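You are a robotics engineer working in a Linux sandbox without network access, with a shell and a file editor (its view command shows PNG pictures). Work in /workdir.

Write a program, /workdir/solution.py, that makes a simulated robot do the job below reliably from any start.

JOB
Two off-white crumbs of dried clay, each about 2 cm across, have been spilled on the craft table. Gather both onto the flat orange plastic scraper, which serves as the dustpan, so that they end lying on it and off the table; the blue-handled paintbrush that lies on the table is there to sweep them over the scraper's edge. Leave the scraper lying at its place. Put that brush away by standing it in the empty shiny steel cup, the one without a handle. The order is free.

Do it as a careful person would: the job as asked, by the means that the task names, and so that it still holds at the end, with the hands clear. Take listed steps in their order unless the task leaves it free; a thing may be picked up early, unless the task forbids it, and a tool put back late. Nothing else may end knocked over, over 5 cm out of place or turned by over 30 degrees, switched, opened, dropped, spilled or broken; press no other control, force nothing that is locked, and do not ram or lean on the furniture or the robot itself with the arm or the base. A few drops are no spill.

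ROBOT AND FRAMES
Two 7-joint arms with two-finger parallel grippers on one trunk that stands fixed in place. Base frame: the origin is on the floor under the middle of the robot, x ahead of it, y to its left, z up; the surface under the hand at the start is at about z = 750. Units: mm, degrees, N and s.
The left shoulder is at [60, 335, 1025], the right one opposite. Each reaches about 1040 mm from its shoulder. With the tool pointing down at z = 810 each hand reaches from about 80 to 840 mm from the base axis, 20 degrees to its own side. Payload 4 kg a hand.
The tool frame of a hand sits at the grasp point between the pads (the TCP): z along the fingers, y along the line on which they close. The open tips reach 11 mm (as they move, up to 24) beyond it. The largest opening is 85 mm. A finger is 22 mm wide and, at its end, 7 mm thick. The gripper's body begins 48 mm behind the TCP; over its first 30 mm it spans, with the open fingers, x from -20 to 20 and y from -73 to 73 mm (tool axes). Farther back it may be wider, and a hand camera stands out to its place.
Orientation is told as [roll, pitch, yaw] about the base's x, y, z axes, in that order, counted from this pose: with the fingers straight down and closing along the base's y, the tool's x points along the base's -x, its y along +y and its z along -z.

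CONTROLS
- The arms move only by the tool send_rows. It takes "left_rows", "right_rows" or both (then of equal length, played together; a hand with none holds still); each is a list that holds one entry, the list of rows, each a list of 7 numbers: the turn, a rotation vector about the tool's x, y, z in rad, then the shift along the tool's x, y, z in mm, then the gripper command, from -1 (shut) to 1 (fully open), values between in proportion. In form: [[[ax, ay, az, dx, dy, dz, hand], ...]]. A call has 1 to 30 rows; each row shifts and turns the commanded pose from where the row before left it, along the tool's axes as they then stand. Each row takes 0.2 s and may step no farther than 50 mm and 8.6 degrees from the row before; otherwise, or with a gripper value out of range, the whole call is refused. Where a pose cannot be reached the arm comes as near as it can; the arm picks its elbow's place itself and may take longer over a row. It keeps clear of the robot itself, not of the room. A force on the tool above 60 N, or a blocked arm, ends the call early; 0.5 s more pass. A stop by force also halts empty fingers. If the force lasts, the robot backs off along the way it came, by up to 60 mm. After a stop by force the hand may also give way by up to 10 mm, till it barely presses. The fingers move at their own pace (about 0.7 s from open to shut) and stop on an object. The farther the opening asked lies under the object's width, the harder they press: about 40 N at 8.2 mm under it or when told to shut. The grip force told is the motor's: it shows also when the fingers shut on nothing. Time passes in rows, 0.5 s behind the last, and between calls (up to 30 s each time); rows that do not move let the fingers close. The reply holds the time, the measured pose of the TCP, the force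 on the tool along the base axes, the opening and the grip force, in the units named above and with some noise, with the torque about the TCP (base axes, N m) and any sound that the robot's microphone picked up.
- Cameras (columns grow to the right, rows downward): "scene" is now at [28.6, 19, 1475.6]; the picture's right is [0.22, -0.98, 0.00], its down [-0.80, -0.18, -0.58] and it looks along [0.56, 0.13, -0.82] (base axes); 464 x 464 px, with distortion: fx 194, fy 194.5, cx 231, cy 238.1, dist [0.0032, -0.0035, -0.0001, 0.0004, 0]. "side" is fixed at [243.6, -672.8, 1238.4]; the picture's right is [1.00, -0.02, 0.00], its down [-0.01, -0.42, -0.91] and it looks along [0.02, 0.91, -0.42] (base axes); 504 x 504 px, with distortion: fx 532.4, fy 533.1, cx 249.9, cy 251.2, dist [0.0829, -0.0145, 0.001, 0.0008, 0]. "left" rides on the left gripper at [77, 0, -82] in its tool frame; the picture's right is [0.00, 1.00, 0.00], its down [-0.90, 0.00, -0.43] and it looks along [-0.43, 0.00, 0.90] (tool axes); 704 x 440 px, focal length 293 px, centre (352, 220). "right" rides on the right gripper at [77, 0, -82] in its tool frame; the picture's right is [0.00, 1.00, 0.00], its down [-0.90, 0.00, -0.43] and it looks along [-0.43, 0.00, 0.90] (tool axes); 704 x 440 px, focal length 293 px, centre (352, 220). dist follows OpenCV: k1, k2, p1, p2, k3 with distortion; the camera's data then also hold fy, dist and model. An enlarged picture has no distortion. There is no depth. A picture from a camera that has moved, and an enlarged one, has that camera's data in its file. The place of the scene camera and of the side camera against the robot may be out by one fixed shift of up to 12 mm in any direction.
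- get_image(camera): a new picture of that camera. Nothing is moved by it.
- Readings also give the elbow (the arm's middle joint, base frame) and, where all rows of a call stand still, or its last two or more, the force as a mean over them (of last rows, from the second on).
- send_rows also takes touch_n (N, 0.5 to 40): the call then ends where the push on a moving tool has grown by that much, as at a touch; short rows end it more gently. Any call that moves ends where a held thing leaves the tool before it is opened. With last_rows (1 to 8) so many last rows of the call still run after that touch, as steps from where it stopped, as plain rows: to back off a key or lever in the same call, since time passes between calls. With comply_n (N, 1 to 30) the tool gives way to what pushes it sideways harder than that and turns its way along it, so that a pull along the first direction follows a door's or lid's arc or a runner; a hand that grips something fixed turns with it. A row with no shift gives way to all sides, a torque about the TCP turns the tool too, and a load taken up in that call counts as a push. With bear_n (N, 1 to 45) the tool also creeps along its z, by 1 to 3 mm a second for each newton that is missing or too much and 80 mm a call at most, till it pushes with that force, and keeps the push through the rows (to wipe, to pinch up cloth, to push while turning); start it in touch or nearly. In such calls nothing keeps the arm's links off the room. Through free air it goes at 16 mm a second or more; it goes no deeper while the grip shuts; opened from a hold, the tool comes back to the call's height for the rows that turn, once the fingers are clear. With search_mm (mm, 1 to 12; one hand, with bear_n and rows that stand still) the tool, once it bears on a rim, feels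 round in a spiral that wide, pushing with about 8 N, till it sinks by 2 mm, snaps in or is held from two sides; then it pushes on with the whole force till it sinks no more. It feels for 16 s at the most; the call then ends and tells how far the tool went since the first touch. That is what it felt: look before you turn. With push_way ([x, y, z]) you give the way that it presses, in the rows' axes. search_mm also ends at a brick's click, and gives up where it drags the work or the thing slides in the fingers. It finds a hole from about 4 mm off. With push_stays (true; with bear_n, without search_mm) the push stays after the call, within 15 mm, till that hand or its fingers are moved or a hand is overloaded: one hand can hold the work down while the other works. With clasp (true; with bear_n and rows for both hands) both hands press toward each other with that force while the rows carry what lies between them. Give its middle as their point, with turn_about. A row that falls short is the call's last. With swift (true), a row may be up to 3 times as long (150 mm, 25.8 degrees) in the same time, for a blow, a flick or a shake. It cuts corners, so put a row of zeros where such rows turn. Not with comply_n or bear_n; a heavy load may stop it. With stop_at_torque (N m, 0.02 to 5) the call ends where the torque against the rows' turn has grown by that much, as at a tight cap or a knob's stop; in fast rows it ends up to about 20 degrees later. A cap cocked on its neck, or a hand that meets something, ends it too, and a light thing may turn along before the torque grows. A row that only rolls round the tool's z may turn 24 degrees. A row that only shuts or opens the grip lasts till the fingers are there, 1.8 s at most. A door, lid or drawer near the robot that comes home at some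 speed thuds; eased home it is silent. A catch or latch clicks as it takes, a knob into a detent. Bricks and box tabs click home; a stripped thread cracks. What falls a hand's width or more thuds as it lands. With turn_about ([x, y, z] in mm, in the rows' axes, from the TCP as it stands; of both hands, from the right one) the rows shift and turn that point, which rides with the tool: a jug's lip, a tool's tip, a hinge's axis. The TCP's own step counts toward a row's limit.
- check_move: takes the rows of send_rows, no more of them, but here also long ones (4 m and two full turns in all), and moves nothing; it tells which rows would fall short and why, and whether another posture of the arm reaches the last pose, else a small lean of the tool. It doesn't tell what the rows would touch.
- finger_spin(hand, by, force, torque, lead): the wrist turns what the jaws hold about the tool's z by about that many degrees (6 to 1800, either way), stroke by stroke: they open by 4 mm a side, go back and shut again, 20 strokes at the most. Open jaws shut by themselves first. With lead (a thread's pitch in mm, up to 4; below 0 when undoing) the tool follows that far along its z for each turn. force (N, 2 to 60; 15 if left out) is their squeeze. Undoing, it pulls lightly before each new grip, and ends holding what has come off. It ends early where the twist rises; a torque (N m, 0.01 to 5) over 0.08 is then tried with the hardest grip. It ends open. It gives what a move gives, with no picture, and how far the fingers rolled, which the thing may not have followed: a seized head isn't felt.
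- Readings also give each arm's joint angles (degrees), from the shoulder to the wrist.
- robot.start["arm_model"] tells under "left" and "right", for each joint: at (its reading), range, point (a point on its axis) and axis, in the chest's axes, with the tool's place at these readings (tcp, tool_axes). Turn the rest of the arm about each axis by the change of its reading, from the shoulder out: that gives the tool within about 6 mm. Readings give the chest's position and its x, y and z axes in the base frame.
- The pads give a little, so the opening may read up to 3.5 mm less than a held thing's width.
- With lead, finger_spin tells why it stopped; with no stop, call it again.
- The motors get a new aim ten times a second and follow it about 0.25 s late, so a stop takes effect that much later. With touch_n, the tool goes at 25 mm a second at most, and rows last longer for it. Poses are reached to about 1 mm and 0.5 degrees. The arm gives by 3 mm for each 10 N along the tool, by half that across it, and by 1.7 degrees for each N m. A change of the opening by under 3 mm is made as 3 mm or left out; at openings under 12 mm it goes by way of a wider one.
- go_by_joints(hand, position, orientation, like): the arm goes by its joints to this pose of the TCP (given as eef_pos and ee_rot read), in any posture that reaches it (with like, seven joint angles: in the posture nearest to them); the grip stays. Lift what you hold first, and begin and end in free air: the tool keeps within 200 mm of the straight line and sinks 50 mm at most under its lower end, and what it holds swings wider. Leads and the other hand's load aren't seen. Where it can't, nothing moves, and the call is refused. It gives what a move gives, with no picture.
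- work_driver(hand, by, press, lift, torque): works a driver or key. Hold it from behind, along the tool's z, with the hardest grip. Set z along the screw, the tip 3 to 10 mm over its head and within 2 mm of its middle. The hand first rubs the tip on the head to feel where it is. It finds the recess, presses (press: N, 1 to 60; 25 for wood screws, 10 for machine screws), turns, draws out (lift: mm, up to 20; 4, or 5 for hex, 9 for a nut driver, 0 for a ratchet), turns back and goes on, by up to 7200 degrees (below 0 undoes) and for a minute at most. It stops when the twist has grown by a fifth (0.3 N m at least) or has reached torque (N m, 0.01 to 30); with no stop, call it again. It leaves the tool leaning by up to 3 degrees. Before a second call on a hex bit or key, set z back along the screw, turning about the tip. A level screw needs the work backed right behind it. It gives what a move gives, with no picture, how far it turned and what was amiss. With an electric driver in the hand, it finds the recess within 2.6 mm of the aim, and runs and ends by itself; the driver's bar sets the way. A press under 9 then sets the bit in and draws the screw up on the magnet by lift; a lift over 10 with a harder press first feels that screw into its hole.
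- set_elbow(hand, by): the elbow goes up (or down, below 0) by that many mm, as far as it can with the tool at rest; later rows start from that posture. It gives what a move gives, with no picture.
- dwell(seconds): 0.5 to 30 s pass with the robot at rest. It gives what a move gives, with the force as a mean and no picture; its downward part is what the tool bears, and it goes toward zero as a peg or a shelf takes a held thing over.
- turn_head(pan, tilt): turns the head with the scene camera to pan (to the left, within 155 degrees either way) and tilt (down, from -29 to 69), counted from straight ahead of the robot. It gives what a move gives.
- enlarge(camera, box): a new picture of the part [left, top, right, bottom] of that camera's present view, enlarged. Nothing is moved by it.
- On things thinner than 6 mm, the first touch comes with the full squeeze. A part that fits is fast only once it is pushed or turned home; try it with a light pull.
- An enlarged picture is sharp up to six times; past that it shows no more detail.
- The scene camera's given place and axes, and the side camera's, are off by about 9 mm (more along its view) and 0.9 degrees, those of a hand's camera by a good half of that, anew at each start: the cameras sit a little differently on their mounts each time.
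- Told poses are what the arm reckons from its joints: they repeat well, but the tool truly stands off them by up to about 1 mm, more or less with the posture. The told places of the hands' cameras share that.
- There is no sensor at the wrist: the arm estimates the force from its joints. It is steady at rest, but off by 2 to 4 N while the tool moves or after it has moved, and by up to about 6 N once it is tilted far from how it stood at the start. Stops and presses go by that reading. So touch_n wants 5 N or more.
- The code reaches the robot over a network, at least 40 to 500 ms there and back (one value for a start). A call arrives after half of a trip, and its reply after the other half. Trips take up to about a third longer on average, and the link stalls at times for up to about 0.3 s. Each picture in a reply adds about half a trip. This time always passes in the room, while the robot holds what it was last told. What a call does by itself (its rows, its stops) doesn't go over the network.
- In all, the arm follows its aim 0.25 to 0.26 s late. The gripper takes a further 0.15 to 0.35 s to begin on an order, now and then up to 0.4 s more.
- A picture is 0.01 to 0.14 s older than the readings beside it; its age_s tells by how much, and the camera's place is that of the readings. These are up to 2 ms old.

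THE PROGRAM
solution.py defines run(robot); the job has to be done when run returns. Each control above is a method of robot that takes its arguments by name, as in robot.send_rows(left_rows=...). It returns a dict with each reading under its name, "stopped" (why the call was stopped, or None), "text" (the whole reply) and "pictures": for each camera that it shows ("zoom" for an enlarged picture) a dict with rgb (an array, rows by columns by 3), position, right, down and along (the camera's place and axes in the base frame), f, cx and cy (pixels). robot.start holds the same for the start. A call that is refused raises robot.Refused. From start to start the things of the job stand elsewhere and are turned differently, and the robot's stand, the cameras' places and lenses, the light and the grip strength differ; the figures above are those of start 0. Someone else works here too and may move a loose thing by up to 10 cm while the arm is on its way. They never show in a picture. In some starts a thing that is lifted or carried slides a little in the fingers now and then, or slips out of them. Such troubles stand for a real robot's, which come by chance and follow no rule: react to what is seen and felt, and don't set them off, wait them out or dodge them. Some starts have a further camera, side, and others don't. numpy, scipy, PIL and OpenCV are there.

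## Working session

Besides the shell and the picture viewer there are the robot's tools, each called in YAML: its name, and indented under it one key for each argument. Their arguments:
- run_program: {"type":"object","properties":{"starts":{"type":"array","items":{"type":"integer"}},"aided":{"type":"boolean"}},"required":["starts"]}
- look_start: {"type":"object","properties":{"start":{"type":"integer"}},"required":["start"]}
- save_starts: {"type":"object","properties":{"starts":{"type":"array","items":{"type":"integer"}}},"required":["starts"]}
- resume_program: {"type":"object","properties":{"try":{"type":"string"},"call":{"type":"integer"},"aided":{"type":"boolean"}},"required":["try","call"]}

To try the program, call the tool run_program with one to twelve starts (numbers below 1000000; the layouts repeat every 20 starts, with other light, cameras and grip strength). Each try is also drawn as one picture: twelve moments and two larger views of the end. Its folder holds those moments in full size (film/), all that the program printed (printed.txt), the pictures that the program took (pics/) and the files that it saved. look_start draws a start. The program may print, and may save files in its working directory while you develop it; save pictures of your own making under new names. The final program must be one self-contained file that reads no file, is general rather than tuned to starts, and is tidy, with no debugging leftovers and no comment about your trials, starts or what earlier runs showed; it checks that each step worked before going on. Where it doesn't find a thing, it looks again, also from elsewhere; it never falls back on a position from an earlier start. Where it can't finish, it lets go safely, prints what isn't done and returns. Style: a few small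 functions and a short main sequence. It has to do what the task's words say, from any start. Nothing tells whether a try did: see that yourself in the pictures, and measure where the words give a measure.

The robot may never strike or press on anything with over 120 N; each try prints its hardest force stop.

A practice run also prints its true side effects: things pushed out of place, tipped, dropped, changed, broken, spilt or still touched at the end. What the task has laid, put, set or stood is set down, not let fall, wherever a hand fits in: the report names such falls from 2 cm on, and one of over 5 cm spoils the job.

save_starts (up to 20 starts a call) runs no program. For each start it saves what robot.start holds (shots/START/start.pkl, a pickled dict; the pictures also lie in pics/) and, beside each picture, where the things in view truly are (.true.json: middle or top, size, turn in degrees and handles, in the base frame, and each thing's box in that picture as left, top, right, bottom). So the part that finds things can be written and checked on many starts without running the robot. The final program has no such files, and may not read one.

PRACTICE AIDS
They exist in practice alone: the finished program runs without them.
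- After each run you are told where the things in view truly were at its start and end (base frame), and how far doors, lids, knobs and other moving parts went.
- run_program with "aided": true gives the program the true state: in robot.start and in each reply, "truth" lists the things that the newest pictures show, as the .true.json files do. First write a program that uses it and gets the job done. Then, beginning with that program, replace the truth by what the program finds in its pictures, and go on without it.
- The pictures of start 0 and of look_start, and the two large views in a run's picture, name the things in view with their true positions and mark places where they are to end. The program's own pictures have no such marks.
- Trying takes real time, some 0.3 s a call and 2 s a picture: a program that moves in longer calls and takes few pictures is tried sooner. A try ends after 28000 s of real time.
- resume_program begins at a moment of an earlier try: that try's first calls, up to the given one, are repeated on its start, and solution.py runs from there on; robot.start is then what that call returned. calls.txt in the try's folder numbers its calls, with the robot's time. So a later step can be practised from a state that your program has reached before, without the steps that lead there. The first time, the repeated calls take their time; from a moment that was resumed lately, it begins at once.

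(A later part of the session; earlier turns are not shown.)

```bash
cd /workdir; wc -l dev/a_base.py dev/b_see.py dev/c_plan.py dev/d_steps.py dev/z_debug.py dev/rig.py; cat dev/a_base.py
```

```text
  137 dev/a_base.py
  287 dev/b_see.py
  317 dev/c_plan.py
  529 dev/d_steps.py
   95 dev/z_debug.py
   65 dev/rig.py
 1430 total
"""Sweep two clay crumbs onto the scraper with the paintbrush, then stand the brush in the cup.

One hand sweeps with the side of the brush's head and looks through its own camera before and after
every stroke. The other hand pins the scraper while a crumb goes over its edge.
Lengths are in mm and angles in degrees; points are in the base frame unless said otherwise.
"""
from collections import namedtuple

import cv2
import numpy as np
from scipy.ndimage import grey_closing
from scipy.optimize import least_squares
from scipy.sparse.csgraph import dijkstra
from scipy.spatial.transform import Rotation

TABLE = 750.0
UP = np.array([0.0, 0.0, 1.0])

# The things of the job.
CUP_TOP, CUP_RADIUS = TABLE + 90, 41.0
BRUSH_LENGTH, HEAD_LENGTH, BRUSH_RADIUS = 175.0, 40.0, 4.0
CRUMB_TOP, CRUMB_RADIUS = TABLE + 15, 10.0
CLUTTER_TOP = TABLE + 125
# The scraper's half width at each depth behind its edge.
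SCRAPER = np.array([(0, 23.7), (4, 23.7), (13.5, 19.1), (26.5, 8.8), (40.5, 7.2), (74, 9.4),
                    (92.5, 7.6), (97, 0)])

# The robot. Balls are (x, y, z, radius) in tool axes; posts are (x, y, radius, top).
TOOL_DOWN = np.diag([-1.0, 1.0, -1.0])
UPPER_ARM, FOREARM, WRIST_BACK, ARM_RADIUS = 420.0, 314.0, 309.5, 70.0
HAND_BALLS = np.array([(0, 0, 11, 13), (0, 16, -10, 15), (0, -16, -10, 15), (0, 34, -32, 18),
                       (0, -34, -32, 18), (0, 48, -52, 20), (0, -48, -52, 20), (0, 0, -80, 42),
                       (0, 0, -130, 46), (0, 0, -185, 48), (0, 0, -245, 50), (0, 0, -305, 58),
                       (80, 0, -97, 26), (-50, 0, -100, 28), (70, 0, -165, 34)], float)
ROBOT_POSTS = [(60, 335, 60, 1100), (60, -335, 60, 1100), (0, 0, 55, 1500)]
# The points of an open finger that a hand's camera shows innermost and topmost.
FINGER_CORNERS = np.array([(-7.0, 42.6, 11.0), (9.3, 46.0, 10.0)])


class Trouble(Exception):
    """A step did not work out."""


class OutOfReach(Trouble):
    """A move was not made, since the arm cannot make it."""


# ---------------------------------------------------------------- geometry

def wrap(degrees):
    return (degrees + 180.0) % 360.0 - 180.0


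def bearing(vector):
    return np.degrees(np.arctan2(vector[..., 1], vector[..., 0]))


def way(degrees):
    angle = np.radians(degrees)
    return np.stack([np.cos(angle), np.sin(angle), np.zeros_like(angle)], axis=-1)


def at_height(points, z):
    return points + np.multiply.outer(z - points[..., 2], UP)


def gap(a, b):
    return np.linalg.norm(a[..., :2] - b[..., :2], axis=-1)


def off_line(points, start, end):
    """Distance, seen from above, from points to the line between start and end."""
    line, offset = (end - start)[..., :2], (points - start)[..., :2]
    part = np.clip((offset * line).sum(-1) / np.maximum((line * line).sum(-1), 1e-6), 0, 1)
    return np.linalg.norm(offset - part[..., None] * line, axis=-1)


def angle_between(a, b):
    return np.degrees(np.arctan2(np.linalg.norm(np.cross(a, b), axis=-1), (a * b).sum(-1)))


def plane(xs, ys, z):
    return np.stack(np.broadcast_arrays(xs[:, None], ys[None, :], z), axis=-1)


def combinations(*choices):
    return [column.ravel() for column in np.meshgrid(*choices, indexing="ij")]


def turn(axis, degrees):
    return Rotation.from_rotvec(np.radians(degrees)[..., None] * axis).as_matrix()


def attitude(heading, tilt=0.0):
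    """Tool axes with the camera's side toward heading and the fingers tilted that way."""
    return turn(UP, heading + 180.0) @ turn((0, 1, 0), tilt) @ TOOL_DOWN


def placed(position, axes, points):
    """Base-frame places of points given in tool axes, for one pose or many."""
    return position[..., None, :] + points[:, :3] @ np.swapaxes(axes, -1, -2)


def apart(first, second):
    """The least gap between two sets of balls."""
    offsets = first[..., :, None, :3] - second[..., None, :, :3]
    gaps = np.linalg.norm(offsets, axis=-1) - first[..., :, None, 3] - second[..., None, :, 3]
    return gaps.min(axis=(-1, -2))


def fingertip(axes):
    """The point of the shut fingertips that meets a table first (tool axes)."""
    return np.array([10.0, 6.5, 0.0]) * np.tanh(-9 * axes[..., 2, :]) + 24.0 * UP


class Pose:
    """A place on the table with a heading; depth runs along the heading, side to its left."""

    def __init__(self, point, heading):
        self.point, self.heading = at_height(point, TABLE), float(heading)

    def at(self, depth, side=0.0, height=0.0):
        return (self.point + np.multiply.outer(depth, way(self.heading))
                + np.multiply.outer(side, way(self.heading + 90)) + height * UP)

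    def local(self, points):
        offset = points - self.point
        return offset @ way(self.heading), offset @ way(self.heading + 90)


def scraper_margin(scraper, points):
    """How far points lie inside the scraper's outline; below zero outside it."""
    depth, side = scraper.local(points)
    slant = np.where((depth > 4) & (depth < 27), 0.82, 1.0)
    inward = slant * (np.interp(depth, *SCRAPER.T) - np.abs(side))
    ends = np.minimum(depth, SCRAPER[-1, 0] - depth)
    return np.where((inward < 0) & (ends < 0), -np.hypot(inward, ends), np.minimum(inward, ends))
```

```bash
cd /workdir; cat dev/c_plan.py
```

```text
# ---------------------------------------------------------------- planning

SLOPE = 8.0         # of the brush while it sweeps
CONTACT = 18.0      # how far behind its tip the brush meets a crumb
SWEEP_HEIGHT = 7.5  # of the brush's axis there
TOUCH = 12.0        # from the brush's axis to the middle of a crumb that it pushes
LEAD = 8.0          # how far behind a crumb the brush is lowered
HOVER = 26.0        # how far it is raised between strokes
STROKE = 125.0      # the longest stroke
AT_EDGE = -9.5      # depth of a crumb that lies against the scraper's edge
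# From there the brush rises as it goes on (way, height), which rolls the crumb over the edge.
RISE = [(0.0, -2.0), (11.0, 3.0), (22.0, 5.5), (27.0, 5.5)]
LANDING = 17.0      # depth at which it comes to rest
DRIFT = 3.0         # how far it strays toward the brush's handle as it rolls
NECK = 41.0         # depth at which the first crumb is out of the second one's way
PIN_DEPTH = 83.0    # where the other hand presses on the scraper
SAFE_MARGIN = 4.5   # a crumb's middle lies at least so far inside the scraper's outline
LEAN = 20.0         # of the brush in the cup
SWAP_COST = 500.0   # of passing the brush to the other hand, in mm of sweeping

Stroke = namedtuple("Stroke", "arm crumb goal side roll")
Entry = namedtuple("Entry", "cost stroke pinner position axes")


class Grip:
    """How the brush lies between the fingers: how far its tip stands out, and at what angle."""

    def __init__(self, reach, angle):
        axes = attitude(0.0, angle)
        self.reach, self.angle = reach, angle
        self.pinch = fingertip(axes) + (BRUSH_RADIUS - 1) * axes[2]
        points = self.point(np.array([3.0, 11, 20, 30, 42, 85, 102, 120, 137, 154, 171]))
        self.balls = np.vstack([HAND_BALLS, np.insert(points, 3, BRUSH_RADIUS, axis=1)])

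    def point(self, back):
        """Points on the brush's axis, so far behind its tip (tool axes)."""
        return self.pinch + np.multiply.outer(self.reach - back, way(self.angle)[[0, 2, 1]])

    def pose(self, points, back, heading, slope=0.0, roll=0.0):
        """The tool pose that brings a point of the brush to points, its tip sloping down that way."""
        level = attitude(heading, self.angle - slope)
        axes = turn(level @ (self.point(0) - self.point(1)), roll) @ level
        return points - axes @ self.point(back), axes

    def lying(self, tips, heading):
        """The tool pose for a brush that lies on the table."""
        return self.pose(at_height(tips, TABLE + BRUSH_RADIUS), 0.0, heading)


GRIP = Grip(63.0, 0.0)


def hovering(position, axes):
    """A tool position drawn back along the fingers, from which the brush hides no crumb beside it."""
    return position - HOVER * axes[..., 2]


def squeeze(clearance, wanted=8.0):
    """The cost of passing so close to something; endless where it would be touched."""
    return np.where(clearance < 0, np.inf, 3 * np.maximum(wanted - clearance, 0) ** 2)


class Scene:
    """What is known of the table and of the things on it."""

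    def __init__(self, table, cup, scraper, brush, crumbs):
        self.table, self.cup, self.scraper, self.brush, self.crumbs = table, cup, scraper, brush, crumbs

    def margins(self):
        return scraper_margin(self.scraper, np.array(self.crumbs))

    def open_table(self, view, points):
        """Whether points lie on the clear part of the table, and in sight."""
        return ((points[..., 0] > self.table.front + 2) & (self.table.room(points) > 6)
                & (np.abs(points[..., 1]) < 465) & ~behind_cup(view, self.cup, points))

    def clearance(self, starts, ends, radii, crumbs):
        """The least gap between balls on level ways and all that stands on the table."""
        posts = [(*self.cup[:2], CUP_RADIUS + 3, CUP_TOP + 3), *ROBOT_POSTS]
        posts += [(*crumb[:2], CRUMB_RADIUS, CRUMB_TOP - 3) for crumb in crumbs]
        room = np.min([self.table.room(p) for p in (starts, (starts + ends) / 2, ends)], axis=0)
        gaps = np.maximum(room, starts[..., 2] - CLUTTER_TOP)
        for x, y, radius, top in posts:
            beside = off_line(np.array([x, y, 0.0]), starts, ends) - radius
            gaps = np.minimum(gaps, np.maximum(beside, starts[..., 2] - top))
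        return (gaps - radii).min(axis=-1)

    def move_cost(self, arm, first, last, axes, balls, crumbs):
        """The cost of a level move of the tool, by its reach and by what it comes near."""
        starts, ends = placed(first, axes, balls), placed(last, axes, balls)
        strain = np.maximum(arm.strain(first, axes), arm.strain(last, axes))
        return strain + squeeze(self.clearance(starts, ends, balls[:, 3], crumbs))

    def stroke_poses(self, starts, goals, side, roll):
        """First and last position, and the axes, of the tool as it pushes crumbs to goals."""
        heading = bearing(goals - starts)
        first, last = starts - (TOUCH + LEAD) * way(heading), goals - TOUCH * way(heading)
        over = np.max([scraper_margin(self.scraper, p) for p in (first, last)], axis=0) > -12
        enters = (self.scraper.local(starts)[0] < 3) & (scraper_margin(self.scraper, goals) > 0)
        height = TABLE + SWEEP_HEIGHT + 1.5 * (over & ~enters)
        position, axes = GRIP.pose(at_height(first, height), CONTACT, heading + 90 * side, SLOPE, roll)
        return position, position + at_height(last - first, 0.0), axes

    def stroke_cost(self, arm, starts, goals, side, roll, others):
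        first, last, axes = self.stroke_poses(starts, goals, side, roll)
        crumb = [at_height(p, TABLE + 7)[:, None] for p in (starts + 0.3 * (goals - starts), goals)]
        return (self.move_cost(arm, first, last, axes, GRIP.balls, others) + 2.0 * np.abs(roll)
                + squeeze(self.clearance(*crumb, CRUMB_RADIUS - 5, others), 11.0))

    def best_strokes(self, arm, starts, goals, others):
        """For each push the cost of the best way to hold the brush, with its side and roll."""
        sides, rolls = combinations([1, -1], [0.0, 30.0, -30.0])
        costs = np.full((len(sides), len(starts)), np.inf)
        for index in np.argsort(np.abs(rolls), kind="stable"):
            open_ = costs.min(axis=0) > 2.0 * abs(rolls[index]) + 1
            if open_.any():
                costs[index, open_] = self.stroke_cost(
                    arm, starts[open_], goals[open_], sides[index], rolls[index], others)
        return costs.min(axis=0), sides[costs.argmin(axis=0)], rolls[costs.argmin(axis=0)]

    def drag_cost(self, starts, goals):
        """The cost of a crumb's way past the scraper and along the table's front edge."""
        points = starts + np.linspace(0, 1, 9)[1:, None, None] * (goals - starts)
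        cost = 0.0
        for room, wanted in ((lambda p: -scraper_margin(self.scraper, p), 16.0),
                             (lambda p: p[..., 0] - self.table.front, 19.0)):
            needed = np.minimum(room(starts) + 0.25 * gap(points, starts), np.clip(room(goals), 15, wanted))
            cost = cost + squeeze((room(points) - needed).min(axis=0) + 1, 10.0) / 3
        return cost

    def entry_goals(self, starts, sides):
        """Where strokes over the edge aim from these places, and whether they are in line with it."""
        depth, side = self.scraper.local(starts)
        slant = np.clip((sides * DRIFT - side) / np.maximum(3 - depth, 1), -0.25, 0.25)
        miss = np.abs(side + slant * (3 - depth) - sides * DRIFT)
        goals = self.scraper.at(LANDING + 0 * depth, side + slant * (LANDING - depth))
        return goals, (miss < 3.5) & (depth > -55) & (depth < 3)

    def pin_poses(self, pinner):
        """Costs, positions and axes of the ways for a hand to press on the scraper's handle."""
        headings, leans, toward = combinations(np.arange(0.0, 360, 30), [12.0, 25.0, 38.0],
                                               self.scraper.heading + np.arange(-90.0, 91, 30))
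        axes = turn(way(toward + 90), leans) @ attitude(headings)
        positions = self.scraper.at(PIN_DEPTH, 0, 2) - np.einsum("nij,nj->ni", axes, fingertip(axes))
        costs = self.move_cost(pinner, positions, positions, axes, HAND_BALLS, self.crumbs) + leans
        costs += pinner.strain(at_height(positions, TABLE + 150), axes)
        return [values[np.isfinite(costs)] for values in (costs, positions, axes)]

    def plan_entry(self, arm, pinner, others, crumb=None):
        """The best way over the edge for a crumb where it lies, or else from the best place."""
        sides, rolls, depths = combinations([1, -1], [0.0, 18.0, -18.0, 35.0, -35.0], [-22.0, -15.0])
        starts = self.scraper.at(depths, sides * DRIFT) if crumb is None else crumb + 0 * way(depths)
        goals, in_line = self.entry_goals(starts, sides)
        costs = self.stroke_cost(arm, starts, goals, sides, rolls, others) + 8 * (22 + depths)
        costs[~in_line] = np.inf
        first, last, axes = self.stroke_poses(starts, goals, sides, rolls)
        pin_costs, pins, pin_axes = self.pin_poses(pinner)
        pinning, *coming = (pinner.body(pins + up * UP, pin_axes, HAND_BALLS) for up in (0, 60, 120))
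        best = Entry(np.inf, Stroke(arm, self.scraper.at(-22), None, None, None), None, None, None)
        for i in np.argsort(costs):
            if not costs[i] < best.cost or not len(pins):
                break
            places = last[i], hovering(last[i], axes[i]), hovering(first[i], axes[i])
            done, lifted, waiting = (arm.body(place, axes[i], GRIP.balls) for place in places)
            gaps = [apart(pinning, done), apart(pinning, lifted), *(apart(c, waiting) for c in coming)]
            totals = costs[i] + pin_costs + squeeze(np.min(gaps, axis=0) - 6, 30.0) / 10
            j = totals.argmin()
            if totals[j] < best.cost:
                stroke = Stroke(arm, starts[i], goals[i], sides[i], rolls[i])
                best = Entry(totals[j], stroke, pinner, pins[j], pin_axes[j])
        return best

    def waypoints(self, crumb):
        """Clear places between a crumb and the scraper's edge."""
        grid = plane(np.arange(self.table.front + 24, 700, 36.0), np.arange(-468.0, 469, 36.0), TABLE)
        grid, edge = grid.reshape(-1, 3), self.scraper.point
        beside = self.scraper.at(*combinations([-26.0, -44.0], [-48.0, 48.0]))
        grid = np.vstack([beside, grid[gap(grid, crumb) + gap(grid, edge) < gap(crumb, edge) + 190]])
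        return grid[(self.table.room(grid) > 18) & (scraper_margin(self.scraper, grid) < -18)
                    & (grid[:, 0] > self.table.front + 18)]

    def plan_way(self, holder, crumb, entries, others):
        """The first stroke of the cheapest way to where one of the two arms' entries starts."""
        nodes = np.vstack([at_height(crumb, TABLE), *[e.stroke.crumb for e in entries], self.waypoints(crumb)])
        arms, count, lengths = [e.stroke.arm for e in entries], len(nodes), gap(nodes[:, None], nodes)
        tails, heads = np.nonzero((lengths < STROKE) & (lengths > 3) & (np.arange(count) > 0))
        base = 50 + lengths[tails, heads] + self.drag_cost(nodes[tails], nodes[heads])
        tails, heads, base = (values[np.isfinite(base)] for values in (tails, heads, base))
        strokes = [self.best_strokes(arm, nodes[tails], nodes[heads], others) for arm in arms]
        graph = SWAP_COST * np.roll(np.eye(2 * count), count, axis=0)
        for layer, (costs, _, _) in enumerate(strokes):
            graph[layer * count + tails, layer * count + heads] = np.nan_to_num(base + costs, posinf=0)
        sources = [layer * count for layer, arm in enumerate(arms) if holder in (arm, None)]
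        distances, before, _ = dijkstra(graph, indices=sources, return_predecessors=True, min_only=True)
        ends = [1, count + 2]
        totals = distances[ends] + [entry.cost for entry in entries]
        if not np.isfinite(totals.min()):
            raise Trouble("there is no clear way from a crumb to the scraper")
        node = ends[totals.argmin()]
        while before[node] % count:
            node = before[node]
        layer, head = divmod(node, count)
        index = np.flatnonzero((tails == 0) & (heads == head))[0]
        return Stroke(arms[layer], crumb, nodes[head], strokes[layer][1][index], strokes[layer][2][index])

    def lies_well(self, crumb, make_room):
        """Whether a crumb is safely on the scraper, and far enough in if another has to follow."""
        if make_room and self.scraper.local(crumb)[0] < NECK - 6:
            return False
        return scraper_margin(self.scraper, crumb) > SAFE_MARGIN - make_room

    def plan_nudge(self, arms, holder, crumb, make_room, others):
        """The best short stroke that takes a crumb on the scraper to where it lies well."""
        depths, sides = combinations(np.arange(9.0, 62, 2), [-8.0, -4.0, 0.0, 4.0, 8.0])
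        goals = self.scraper.at(depths, sides)
        starts = np.broadcast_to(at_height(crumb, TABLE), goals.shape)
        passed = starts + np.linspace(0.3, 1, 5)[:, None, None] * (goals - starts)
        base = 4 * np.abs(depths - NECK) + 150 * (depths < NECK) if make_room else 2 * gap(starts, goals)
        base += 3 * squeeze(scraper_margin(self.scraper, goals) - 6.5, 4.0)
        base += squeeze(scraper_margin(self.scraper, passed).min(axis=0) + 3, 11.0)
        base[gap(starts, goals) < 3] = np.inf
        options = []
        for arm in arms:
            costs, sides, rolls = self.best_strokes(arm, starts, goals, others)
            costs += base + SWAP_COST * (holder not in (arm, None))
            i = costs.argmin()
            options.append((costs[i], Stroke(arm, crumb, goals[i], sides[i], rolls[i])))
        cost, stroke = min(options, key=lambda option: option[0])
        if not np.isfinite(cost):
            raise Trouble("the brush cannot get at a crumb on the scraper")
        return stroke

    def plan(self, arms, holder):
        """The next stroke or entry; None once both crumbs lie well on the scraper."""
        depths = self.scraper.local(np.array(self.crumbs))[0]
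        aboard = (self.margins() > -1) & (depths > 3)
        for index in np.argsort(gap(np.array(self.crumbs), self.scraper.at(-22)) - 1000 * aboard):
            crumb, others = self.crumbs[index], [self.crumbs[1 - index]]
            if not aboard[index]:
                entries = [self.plan_entry(*pair, others) for pair in (arms, arms[::-1])]
                for pair in (arms[::-1], arms) if holder is arms[1] else (arms, arms[::-1]):
                    entry = self.plan_entry(*pair, others, crumb)
                    if entry.cost < min(e.cost for e in entries) + SWAP_COST / 2:
                        return entry
                return self.plan_way(holder, crumb, entries, others)
            if not self.lies_well(crumb, not aboard[1 - index]):
                return self.plan_nudge(arms, holder, crumb, not aboard[1 - index], others)
        return None

    def pick_cost(self, arm, grip, tips, headings):
        """The cost of taking up, or laying down, a brush whose tip lies there."""
        position, axes = grip.lying(tips, headings)
        return (self.move_cost(arm, position, position, axes, HAND_BALLS + (0, 0, 0, 3), self.crumbs)
                + arm.strain(at_height(position, TABLE + 150), axes)
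                + 500 * (scraper_margin(self.scraper, position) > -20))

    def plan_pick(self, arm):
        """Which hand takes the brush, and how: that one in the working grip, if it can."""
        tip, heading = self.brush.at(BRUSH_LENGTH), self.brush.heading
        if self.pick_cost(arm, GRIP, tip, heading) < 400:
            return arm, GRIP
        options = [(hand, Grip(reach, angle)) for hand in (arm, arm.partner)
                   for reach in (63.0, 87.0, 115.0, 140.0) for angle in (0.0, 20.0, -20.0)]
        costs = [self.pick_cost(hand, grip, tip, heading) + abs(grip.reach - 87) + 3 * abs(grip.angle)
                 for hand, grip in options]
        if not np.isfinite(min(costs)):
            raise Trouble("no hand can take the brush where it lies")
        return options[int(np.argmin(costs))]

    def plan_rest(self, giver, grip, taker):
        """A clear place where one hand can lay the brush down and one can take it up anew."""
        xs, ys, headings = combinations(np.arange(self.table.front + 50, 650, 30.0),
                                        np.arange(-330.0, 331, 30.0), np.arange(0.0, 360, 30))
        middles = np.column_stack([xs, ys, np.full(len(xs), TABLE + BRUSH_RADIUS)])
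        line = middles[:, None] + np.linspace(-0.5, 0.5, 12)[:, None] * BRUSH_LENGTH * way(headings)[:, None]
        room = np.min([self.clearance(line, line, BRUSH_RADIUS, self.crumbs),
                       -scraper_margin(self.scraper, line).max(axis=1),
                       line[..., 0].min(axis=1) - self.table.front - 15], axis=0)
        costs = (squeeze(room - 18, 40.0) / 10 + gap(middles, giver.position)
                 + 0.5 * np.abs(wrap(headings - bearing(giver.axes[:, 0])))
                 + self.pick_cost(giver, grip, line[:, -1], headings)
                 + 3 * self.pick_cost(taker, GRIP, line[:, -1], headings))
        best = costs.argmin()
        if not np.isfinite(costs[best]):
            raise Trouble("there is no clear place to lay the brush down")
        return Pose(line[best, 0], headings[best])

    def plan_stand(self, arm):
        """The cost and the tool pose of standing the brush in the cup, leaning on its rim."""
        headings = np.arange(0.0, 360, 15)
        feet = at_height(self.cup, TABLE + 4) + 2.0 * way(headings)
        positions, axes = GRIP.pose(feet, BRUSH_LENGTH, headings, LEAN - 90)
        drawn = positions - 50 * axes[..., 2]
        costs = (self.move_cost(arm, positions, at_height(drawn, positions[:, 2]), axes, HAND_BALLS[1:], [])
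                 + arm.strain(drawn + 110 * UP, axes) + arm.strain(positions + 110 * UP, axes)
                 + 2 * np.abs(arm.twist(positions, axes)))
        best = costs.argmin()
        return costs[best], positions[best], axes[best]


def read_scene(views, table, brush_lies):
    """The scene that a set of views from above shows."""
    cups = pooled([cup for view in views for cup in see_cups(view)], 14)
    scrapers = [found for view in views for found in see_scrapers(view) if found[0] > 0.72]
    brushes = [found for view in views for found in see_brushes(view)]
    if not cups or cups[0][0] < 0.7 or not scrapers or (brush_lies and not brushes):
        raise Trouble("the cup, the scraper or the brush is not to be seen")
    cup, scraper, brush = cups[0][1], strongest(scrapers), strongest(brushes)
    scene = Scene(table or Table(views, cup, brush, scraper), cup, scraper, brush, [])
    crumbs = pooled([(strength - 0.68, point) for view in views for strength, point
                     in see_crumbs(view, lambda grid: scene.open_table(view, grid), 0.74)], 10)
    if len(crumbs) < 2:
        raise Trouble("a crumb is not to be seen")
    scene.crumbs = [point for _, point in crumbs[:2]]
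    return scene
```

```bash
cd /workdir; cat dev/d_steps.py
```

```text
# ---------------------------------------------------------------- moving

class Arm:
    """One arm: keeps its commanded pose and turns paths of poses into rows."""

    def __init__(self, robot, name):
        self.robot, self.name = robot, name
        self.side = 1 if name == "left" else -1
        self.shoulder = np.array([60.0, 335.0 * self.side, 1025.0])
        self.reply = robot.start
        self.position, self.axes = self.measured()
        self.command = 1.0
        self.partner = self.mount = None
        self.out_of_reach = []

    def reading(self, key):
        return np.array(self.reply[f"{self.name}_{key}"], float)

    def measured(self):
        rotation = Rotation.from_euler("xyz", self.reading("ee_rot"), degrees=True)
        return self.reading("eef_pos"), rotation.as_matrix() @ TOOL_DOWN

    def links(self, position, axes):
        """The upper arm and the forearm as vectors, for a tool pose reached with the elbow up."""
        wrist = position - WRIST_BACK * axes[..., 2] - self.shoulder
        span = np.linalg.norm(wrist, axis=-1, keepdims=True)
        along = (UPPER_ARM ** 2 - FOREARM ** 2 + span ** 2) / (2 * span)
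        upward = UP - wrist * wrist[..., 2:] / span ** 2
        upward *= np.sqrt(np.maximum(UPPER_ARM ** 2 - along ** 2, 0) / upward[..., 2:])
        upper = wrist * along / span + upward
        return upper, wrist - upper

    def body(self, position, axes, balls):
        """Balls that cover the hand and the arm."""
        upper, fore = (link[..., None, :] for link in self.links(position, axes))
        parts = np.arange(0, 1, 0.25)[:, None]
        links = self.shoulder + np.concatenate([parts * upper, upper + parts * fore], axis=-2)
        centres = np.concatenate([placed(position, axes, balls), links], axis=-2)
        return np.insert(centres, 3, np.append(balls[:, 3], [ARM_RADIUS] * 8), axis=-1)

    def twist(self, position, axes):
        """How far the camera's side is turned from the way that the forearm points."""
        return bearing(np.einsum("...i,...ij->...j", self.links(position, axes)[1], axes))

    def strain(self, position, axes):
        """The cost of a pose near the end of the arm's reach or of its wrist's range."""
        upper, fore = self.links(position, axes)
        span, bend = np.linalg.norm(upper + fore, axis=-1), angle_between(fore, axes[..., 2])
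        slack = np.min([715 - span, span - 262, 3 * (113 - bend), 3 * (bend - 8),
                        2 * (168 - np.abs(self.twist(position, axes)))], axis=0)
        failures = sum((gap(position, failed) < 35) & ((axes * failed_axes).sum(axis=(-1, -2)) > 2.9)
                       for failed, failed_axes in self.out_of_reach)
        return squeeze(np.where(failures > 1, -1.0, slack), 40.0) / 25

    def give_up(self, position, axes):
        self.out_of_reach.append((position, axes))
        raise OutOfReach(f"the {self.name} arm cannot get to a pose")

    def swing_to(self, position, axes):
        """Goes to a pose in free air by the joints, into the posture with the elbow up."""
        upper, fore = self.links(position, axes)
        heading = bearing(upper + fore)
        like = [-self.side * heading, 90 - angle_between(upper, way(heading)), 0, angle_between(upper, fore),
                0, angle_between(fore, axes[:, 2]), -self.side * self.twist(position, axes)]
        orientation = Rotation.from_matrix(axes @ TOOL_DOWN).as_euler("xyz", degrees=True)
        self.reply = self.robot.go_by_joints(hand=self.name, position=position.tolist(),
                                             orientation=orientation.tolist(), like=[float(v) for v in like])
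        self.position, self.axes = self.measured()

    def route(self, goal, axes, height):
        """Poses up to a height, across and down to a goal; the hand turns away from its wrist's stop."""
        start, end = (at_height(p, max(p[2], height)) for p in (self.position, goal))
        joint = -self.side * self.reading("joint angles")[6]
        wanted = self.twist(end, axes) - joint - wrap(self.twist(self.position, self.axes) - joint)
        swing = wanted + wrap(bearing(axes[:, 0]) - bearing(self.axes[:, 0]) - wanted)
        tilt = Rotation.from_matrix(self.axes.T @ turn(UP, -swing) @ axes).as_rotvec()
        degrees = abs(swing) + np.degrees(np.linalg.norm(tilt))
        parts = np.linspace(0, 1, 2 + int(max(np.linalg.norm(end - start) / 44, degrees / 8)))
        down = np.linspace(end, goal, 2 + int((end - goal)[2] / 44))[1:]
        attitudes = turn(UP, parts * swing) @ self.axes @ Rotation.from_rotvec(np.outer(parts, tilt)).as_matrix()
        return [*zip(np.linspace(start, end, len(parts)), attitudes)], [(point, axes) for point in down]

    def rows(self, path, step, degrees=8.2):
        rows, position, axes = [], self.position, self.axes
        for goal, goal_axes in path:
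            spin = Rotation.from_matrix(axes.T @ goal_axes).as_rotvec()
            count = int(np.ceil(max(np.linalg.norm(goal - position) / step,
                                    np.degrees(np.linalg.norm(spin)) / degrees, 1e-3)))
            for _ in range(count):
                shift = axes.T @ (goal - position) / count
                rows.append([float(v) for v in (*spin / count, *shift, self.command)])
                axes = axes @ Rotation.from_rotvec(spin / count).as_matrix()
            position = goal
        return rows

    def send(self, rows, **options):
        self.reply = self.robot.send_rows(**{f"{self.name}_rows": [rows]}, **options)
        return self.reply["stopped"]

    def can_follow(self, path):
        stride = 1 + len(path) // 20
        rows = self.rows(path[:-1:stride] + path[-1:], 1000.0, 90.0)
        return "fall short" not in self.robot.check_move(**{f"{self.name}_rows": [rows]})["text"]

    def attempt(self, path, step=45.0, **options):
        """Runs along a path of poses; tells why it was stopped, if it was."""
        rows, stopped = self.rows(path, step), None
        while rows and not stopped:
            stopped, rows = self.send(rows[:30], **options), rows[30:]
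        goal, goal_axes = path[-1]
        position, axes = self.measured()
        miss = Rotation.from_matrix(axes.T @ goal_axes)
        if stopped or np.linalg.norm(goal - position) > 5 or miss.magnitude() > 0.05:
            self.position, self.axes = position, axes
            return stopped or "it fell short"
        self.position = 0.7 * goal + 0.3 * position
        self.axes = axes @ Rotation.from_rotvec(0.7 * miss.as_rotvec()).as_matrix()
        return None

    def follow(self, path, step=45.0):
        stopped = self.attempt(path, step)
        if stopped:
            raise Trouble(f"the {self.name} arm was stopped: {stopped}")

    def touch_down(self, position, axes):
        """Lowers the hand to a pose at which it should meet a surface; tells how high it met one."""
        self.follow([(position + 7 * UP, axes)], 12.0)
        self.attempt([(position - 4 * UP, axes)], 1.2, touch_n=6)
        return self.measured()[0][2] - position[2]

    def press_down(self, force):
        """Presses on what the fingertips touch, and keeps pressing until the hand is moved."""
        self.send([[0.0] * 6 + [self.command]] * 5, bear_n=force, push_stays=True,
                  push_way=[float(v) for v in -self.axes[2]])

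    def lift(self, height, step=15.0):
        self.position, self.axes = self.measured()
        self.attempt([(self.position + height * UP, self.axes)], step)

    def jaws(self, width):
        self.command = float(np.clip(width / 42.5 - 1, -1, 1))
        self.send([[0.0] * 6 + [self.command]])

    def picture(self):
        self.reply = {**self.reply, **self.robot.get_image(camera=self.name)}
        return self.reply["pictures"][self.name]

    def look(self):
        return View(self.picture(), self.mount)


# ---------------------------------------------------------------- the job

class Job:
    """The robot at its work, with what it knows of the scene and of the brush in its hand."""

    def __init__(self, robot):
        self.robot = robot
        self.arms = left, right = Arm(robot, "left"), Arm(robot, "right")
        left.partner, right.partner = right, left
        self.scene = None
        self.holder = self.grip = None
        self.mark = None    # where the handle starts, while the brush sits well in the working grip

    def balls(self, arm):
        return self.grip.balls if arm is self.holder else HAND_BALLS

    def is_clear(self, arm, across, down):
        """Whether a route keeps clear of the things on the table and of the other arm."""
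        balls, other = self.balls(arm), arm.partner
        positions, axes = map(np.array, zip(*across, *down))
        gaps = apart(arm.body(positions, axes, balls), other.body(other.position, other.axes, self.balls(other)))
        points = placed(positions, axes, balls)[:len(across)]
        return gaps.min() > min(gaps[0] - 5, 0) and (points[..., 2] - balls[:, 3]).min() > TABLE + 12 and (
            self.scene is None or self.scene.clearance(points[:-1], points[1:], balls[:, 3], self.scene.crumbs).min() > 0)

    def travel(self, arm, position, axes):
        """Takes a hand to a pose: straight there if that is near and clear, else from above."""
        for height in (0.0, 155.0, 215.0, 290.0)[int(gap(position, arm.position) > 170):]:
            across, down = arm.route(position, axes, TABLE + height)
            if self.is_clear(arm, across, down) and arm.can_follow(across + down):
                return arm.follow(across + down)
        arm.give_up(position, axes)

    def soar(self, arm, x, outward, axes):
        """Takes a hand to a place high over the table, on its own side."""
        position = np.array([x, outward * arm.side, TABLE + 275])
        if np.linalg.norm(arm.position - position) < 20:
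            return
        if arm.position[2] < TABLE + 200:
            arm.lift(TABLE + 210 - arm.position[2], 40.0)
        try:
            arm.swing_to(position, axes)
        except self.robot.Refused:
            self.travel(arm, position, axes)

    def park(self, arm):
        """Takes a hand out of the way; one that has the brush stays over the table."""
        x, outward = (440.0, 380.0) if arm is self.holder else (340.0, 640.0)
        self.soar(arm, x, outward, attitude(20.0 * arm.side))

    # ------------------------------------------------------------ looking

    def overview(self, x, spread):
        """Pictures of the table from above, three with each hand."""
        views, axes = [], attitude(0.0, 25.0)
        for arm in sorted(self.arms, key=lambda arm: arm.position[1] * arm.side):
            self.soar(arm.partner, x, 400 + spread, axes)
            pictures = []
            for outward in (80, 240, 400):
                self.soar(arm, x, outward + spread, axes)
                pictures.append(arm.picture())
            if arm.mount is None:
                arm.mount = camera_mount(pictures, *arm.measured())
            views += [View(picture, arm.mount) for picture in pictures]
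        return views

    def survey(self):
        """Finds all the things afresh, looking again from other places while one is missing."""
        for x, spread in ((395.0, 0.0), (345.0, 70.0), (445.0, -60.0)):
            try:
                views = self.overview(x, spread)
                self.scene = read_scene(views, self.scene and self.scene.table, self.holder is None)
                return
            except Trouble as trouble:
                missing = trouble
        raise missing

    def look_down(self, arm, point, height):
        """A view from above in which a point stands beside the fingers."""
        headings, sides = combinations(np.arange(0.0, 360, 30), [45.0, -45.0])
        axes = attitude(headings, 15.0)
        positions = at_height(point, TABLE + height) - 50 * way(headings) + sides[:, None] * way(headings + 90)
        best = np.argmin(arm.strain(positions, axes) + np.abs(wrap(headings - bearing(arm.axes[:, 0])))
                         + 3 * np.maximum(self.scene.table.front + 100 - positions[:, 0], 0))
        self.park(arm.partner)
        self.travel(arm, positions[best], axes[best])
        return arm.look()

    def notice(self, view, wanted):
        """Brings scraper and crumbs up to date with a close view, which has to show the wanted ones."""
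        scene = self.scene
        if gap(view.point(view.centre, TABLE), scene.scraper.at(20)) < 120 and view.sees(scene.scraper.at(20), 40):
            shown, scraper = fit_scraper(view, scene.scraper)
            if shown > 0.55:
                scene.scraper = scraper
            elif gap(scene.crumbs[wanted[0]], scene.scraper.at(20)) < 55:
                raise Trouble("the scraper is not where it was")
        for index in (wanted[0], 1 - wanted[0]):
            known, other = scene.crumbs[index], scene.crumbs[1 - index]
            reach, least = (60, 0.56) if index in wanted else (12, 0.74)
            found = see_crumbs(view, lambda grid: (gap(grid, known) < reach) & (gap(grid, other) > 9)
                               & scene.open_table(view, grid), least)
            fits = [(strength - min(gap(point, known) / 100, 0.2), point) for strength, point in found
                    if gap(point, other) > 13]
            if fits and max(fit for fit, _ in fits) > least:
                scene.crumbs[index] = strongest(fits)
            elif index in wanted:
                raise Trouble("a crumb is not where it was")

    def find_cup(self, arm):
        """Looks at the cup from close above."""
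        seen = see_cups(self.look_down(arm, self.scene.cup, 190.0))
        cups = [cup for strength, cup in seen if strength > 0.15 and gap(cup, self.scene.cup) < 12]
        if not cups:
            raise Trouble("the cup is not where it was")
        self.scene.cup = cups[0]

    def make_ready(self, arm, *places):
        """Takes the other hand away, and looks at the cup before working beside it."""
        self.park(arm.partner)
        if gap(np.array(places), self.scene.cup).min() < 185:
            self.find_cup(arm)

    # ------------------------------------------------------------ the brush

    def still_seated(self, view, slack=1.8):
        """Whether the brush still sits between the fingers as it was taken."""
        if self.holder.reading("width") < 4:
            raise Trouble("the brush is no longer in the hand")
        if self.mark and not abs(handle_start(view, *self.holder.measured()) - self.mark) < slack:
            self.mark = None
        return self.mark is not None

    def find_brush(self, arm, grip):
        """Hovers over the lying brush until it is seen right under the hand; gives the pose to take it."""
        for height in (110.0, 55.0, 55.0, 55.0):
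            brush = self.scene.brush
            position, axes = grip.lying(brush.at(BRUSH_LENGTH), brush.heading)
            if not np.isfinite(self.scene.pick_cost(arm, grip, brush.at(BRUSH_LENGTH), brush.heading)):
                raise OutOfReach("the hand cannot take the brush where it lies now")
            self.travel(arm, position + height * UP, axes)
            found = strongest(see_brushes(arm.look()))
            if found is None:
                raise Trouble("the brush is not where it was")
            self.scene.brush = found
            if height < 100 and gap(found.point, brush.point) < 8 and abs(wrap(found.heading - brush.heading)) < 5:
                return grip.lying(found.at(BRUSH_LENGTH), found.heading)
        raise Trouble("the brush does not lie still")

    def pick_up(self, arm, grip):
        self.make_ready(arm, self.scene.brush.at(BRUSH_LENGTH - grip.reach))
        arm.jaws(85)
        position, axes = self.find_brush(arm, grip)
        arm.jaws(26)
        if arm.touch_down(position - UP, axes) > 3.5:
            raise Trouble("a finger came down on something beside the brush")
        arm.follow([(at_height(position, arm.position[2] + 0.7), axes)])
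        arm.jaws(0)
        if not 4 < arm.reading("width") < 13:
            arm.jaws(26)
            raise Trouble("the fingers missed the brush")
        self.holder, self.grip, self.mark = arm, grip, None
        arm.follow([(arm.position + HOVER * UP, axes)], 12.0)
        mark = handle_start(arm.look(), *arm.measured())
        if grip is GRIP and abs(mark - HEAD_LENGTH) < 4.5:
            self.mark = mark

    def lay_down(self, taker):
        """Lays the brush on a clear place from which the taker can have it."""
        arm = self.holder
        rest = self.scene.plan_rest(arm, self.grip, taker)
        position, axes = self.grip.lying(rest.at(BRUSH_LENGTH), rest.heading)
        self.make_ready(arm, position)
        self.travel(arm, position + 50 * UP, axes)
        arm.touch_down(position - UP, axes)
        arm.follow([(arm.position + UP, axes)])
        arm.jaws(26)
        self.holder, self.mark, self.scene.brush = None, None, rest
        arm.follow([(arm.position + 40 * UP, axes)], 15.0)

    def has_brush(self, arm):
        """Whether that hand holds the brush well; if not, takes a step toward that."""
        if arm is self.holder and self.mark:
            return True
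        if self.holder:
            self.lay_down(arm)
        self.pick_up(*self.scene.plan_pick(arm))
        return False

    # ------------------------------------------------------------ sweeping

    def line_up(self, stroke, *places):
        """Hovers behind the crumb and looks; gives the crumb's index if the stroke still fits."""
        scene, arm, scraper = self.scene, stroke.arm, self.scene.scraper
        index = int(np.argmin(gap(np.array(scene.crumbs), stroke.crumb)))
        first, last, axes = scene.stroke_poses(*stroke[1:])
        self.make_ready(arm, first, last, *places)
        self.travel(arm, hovering(first, axes), axes)
        view = arm.look()
        seated = self.still_seated(view)
        self.notice(view, [index])
        moved = max(gap(scene.crumbs[index], stroke.crumb), gap(scene.scraper.point, scraper.point))
        return index if seated and moved < 6 else None

    def push(self, arm, points, axes, rest):
        """Lowers the brush to the first point, sweeps through the others and lifts it off to rest."""
        back = points[-1] + 5 * way(bearing(points[0] - points[-1]))
        down, along, away = ([(point, axes) for point in part] for part in (
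            [hovering(points[0], axes), points[0]], points[1:], [back, hovering(back, axes), hovering(rest, axes)]))
        if not arm.can_follow(down + along + away):
            arm.give_up(points[0], axes)
        arm.follow(down, 12.0)
        arm.follow(along, 12.5)
        arm.follow(away, 15.0)

    def look_after(self, arm, index, goal):
        self.scene.crumbs[index] = goal
        view = arm.look()
        self.still_seated(view)
        self.notice(view, [index])

    def sweep(self, stroke):
        """Pushes a crumb along the table, or along the scraper."""
        scene = self.scene
        by_scraper = scene.scraper.local(stroke.goal)
        index = self.line_up(stroke)
        if index is not None:
            goal = scene.scraper.at(*by_scraper)
            first, last, axes = scene.stroke_poses(scene.crumbs[index], goal, stroke.side, stroke.roll)
            self.push(stroke.arm, [first, last], axes, last + 10 * way(bearing(first - last)))
            self.look_after(stroke.arm, index, goal)

    def roll_over_edge(self, stroke, index):
        scene, crumb = self.scene, self.scene.crumbs[index]
        goal, _ = scene.entry_goals(crumb, stroke.side)
        first, last, axes = scene.stroke_poses(crumb, goal, stroke.side, stroke.roll)
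        forward = way(bearing(last - first))
        at_edge = first + forward * (LEAD + max(AT_EDGE - scene.scraper.local(crumb)[0], 0))
        points = [first + RISE[0][1] * UP] + [at_edge + on * forward + up * UP for on, up in RISE]
        self.push(stroke.arm, points, axes, first)
        self.mark = None
        self.look_after(stroke.arm, index, goal)

    def sweep_over_edge(self, entry):
        """Pins the scraper with the free hand while the brush takes a crumb over its edge."""
        scene, stroke, pinner = self.scene, entry.stroke, entry.pinner
        by_scraper = scene.scraper.local(entry.position)
        index = self.line_up(stroke, entry.position)
        if index is None:
            return
        waiting = stroke.arm.position, stroke.arm.axes
        pinner.jaws(0)
        try:
            self.travel(pinner, entry.position + 25 * UP, entry.axes)
            self.notice(stroke.arm.look(), [index])
            position = at_height(scene.scraper.at(*by_scraper), entry.position[2])
            if scene.entry_goals(scene.crumbs[index], stroke.side)[1] and gap(position, entry.position) < 8:
                if abs(pinner.touch_down(position, entry.axes)) > 4:
                    raise Trouble("the finger did not come down on the scraper")
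                pinner.press_down(18)
                self.roll_over_edge(stroke, index)
        finally:
            if np.linalg.norm(stroke.arm.position - waiting[0]) > 12:
                stroke.arm.attempt([(at_height(stroke.arm.position, waiting[0][2]), waiting[1]), waiting], 15.0)
            pinner.lift(25)
            self.park(pinner)

    def crumbs_are_aboard(self, arm):
        """Looks at the scraper from above; tells whether both crumbs lie well on it."""
        self.notice(self.look_down(arm, self.scene.scraper.at(25), 110.0), [0, 1])
        return self.scene.margins().min() > SAFE_MARGIN - 1

    def gather(self):
        """Does the next thing toward having both crumbs on the scraper; tells whether they are."""
        action = self.scene.plan(self.arms, self.holder)
        if action is None:
            return self.crumbs_are_aboard(self.holder or self.nearest(self.scene.scraper.point))
        if isinstance(action, Entry):
            if self.has_brush(action.stroke.arm):
                self.sweep_over_edge(action)
        elif self.has_brush(action.arm):
            self.sweep(action)
        return False

    def nearest(self, point):
        return min(self.arms, key=lambda arm: gap(arm.shoulder, point))

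    # ------------------------------------------------------------ putting away

    def stand_brush(self, arm):
        """Stands the brush in the cup on its handle's end and lets go; tells whether it got so far."""
        cost, position, axes = self.scene.plan_stand(arm)
        if not np.isfinite(cost):
            raise Trouble("no hand can get at the cup")
        above = position + 112 * UP - 12 * way(bearing(axes[:, 2]))
        down = [(at_height(above, position[2] + 45), axes), (position + 12 * UP, axes)]
        away = [(position - 50 * axes[:, 2] + up * UP, axes) for up in (0, 140)]
        self.travel(arm, above, axes)
        if not arm.can_follow(down + [(position, axes)] + away):
            arm.give_up(position, axes)
        if not self.still_seated(arm.look(), 3.0):
            return False
        arm.follow(down, 12.0)
        arm.attempt([(position, axes)], 2.0, touch_n=8)
        if arm.position[2] > position[2] + 8:
            raise Trouble("the brush did not go down to the cup's floor")
        arm.jaws(40)
        self.holder = self.mark = None
        arm.follow(away[:1], 10.0)
        arm.follow(away[1:])
        return True

    def put_away(self):
        """Does the next thing toward having the brush in the cup; tells whether it stands there."""
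        arm = min(self.arms, key=lambda arm: self.scene.plan_stand(arm)[0] + 150 * (arm is not self.holder))
        if not self.has_brush(arm):
            return False
        self.find_cup(arm)
        if not self.stand_brush(arm):
            return False
        if not brush_in_cup(self.look_down(arm, self.scene.cup, 270.0), self.scene.cup):
            raise Trouble("the brush does not stand in the cup")
        return True

    # ------------------------------------------------------------ troubles

    def recover(self):
        """Lifts the hands clear, and finds out whether one still has the brush."""
        for arm in self.arms:
            if arm.position[2] < TABLE + 250:
                arm.lift(min(130.0, TABLE + 270 - arm.position[2]))
        if self.holder and self.holder.reading("width") < 4:
            self.holder = self.mark = None

    def repeat(self, step, most):
        """Repeats a step until it tells that it is done, looking at everything afresh after a trouble."""
        troubles = 0
        for _ in range(most):
            try:
                if step():
                    return
            except OutOfReach:
                self.recover()
                for arm in self.arms:
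                    self.park(arm)
            except (Trouble, self.robot.Refused) as trouble:
                troubles += 1
                if troubles > 6:
                    raise Trouble(trouble)
                self.recover()
                self.survey()
        raise Trouble("it took too many tries")

    def clear_hands(self):
        """Lays the brush down if a hand still has it, and takes both hands away."""
        self.recover()
        try:
            if self.holder:
                self.lay_down(self.holder)
        finally:
            for arm in sorted(self.arms, key=lambda arm: -arm.position[1] * arm.side):
                self.park(arm)


def run(robot):
    job = Job(robot)
    left_to_do = ["sweeping the crumbs onto the scraper", "standing the brush in the cup"]
    try:
        job.survey()
        job.repeat(job.gather, 45)
        left_to_do.pop(0)
        job.repeat(job.put_away, 15)
        left_to_do.pop(0)
    except Trouble as trouble:
        print(f"Not done: {' and '.join(left_to_do)}, since {trouble}.")
    job.clear_hands()
```

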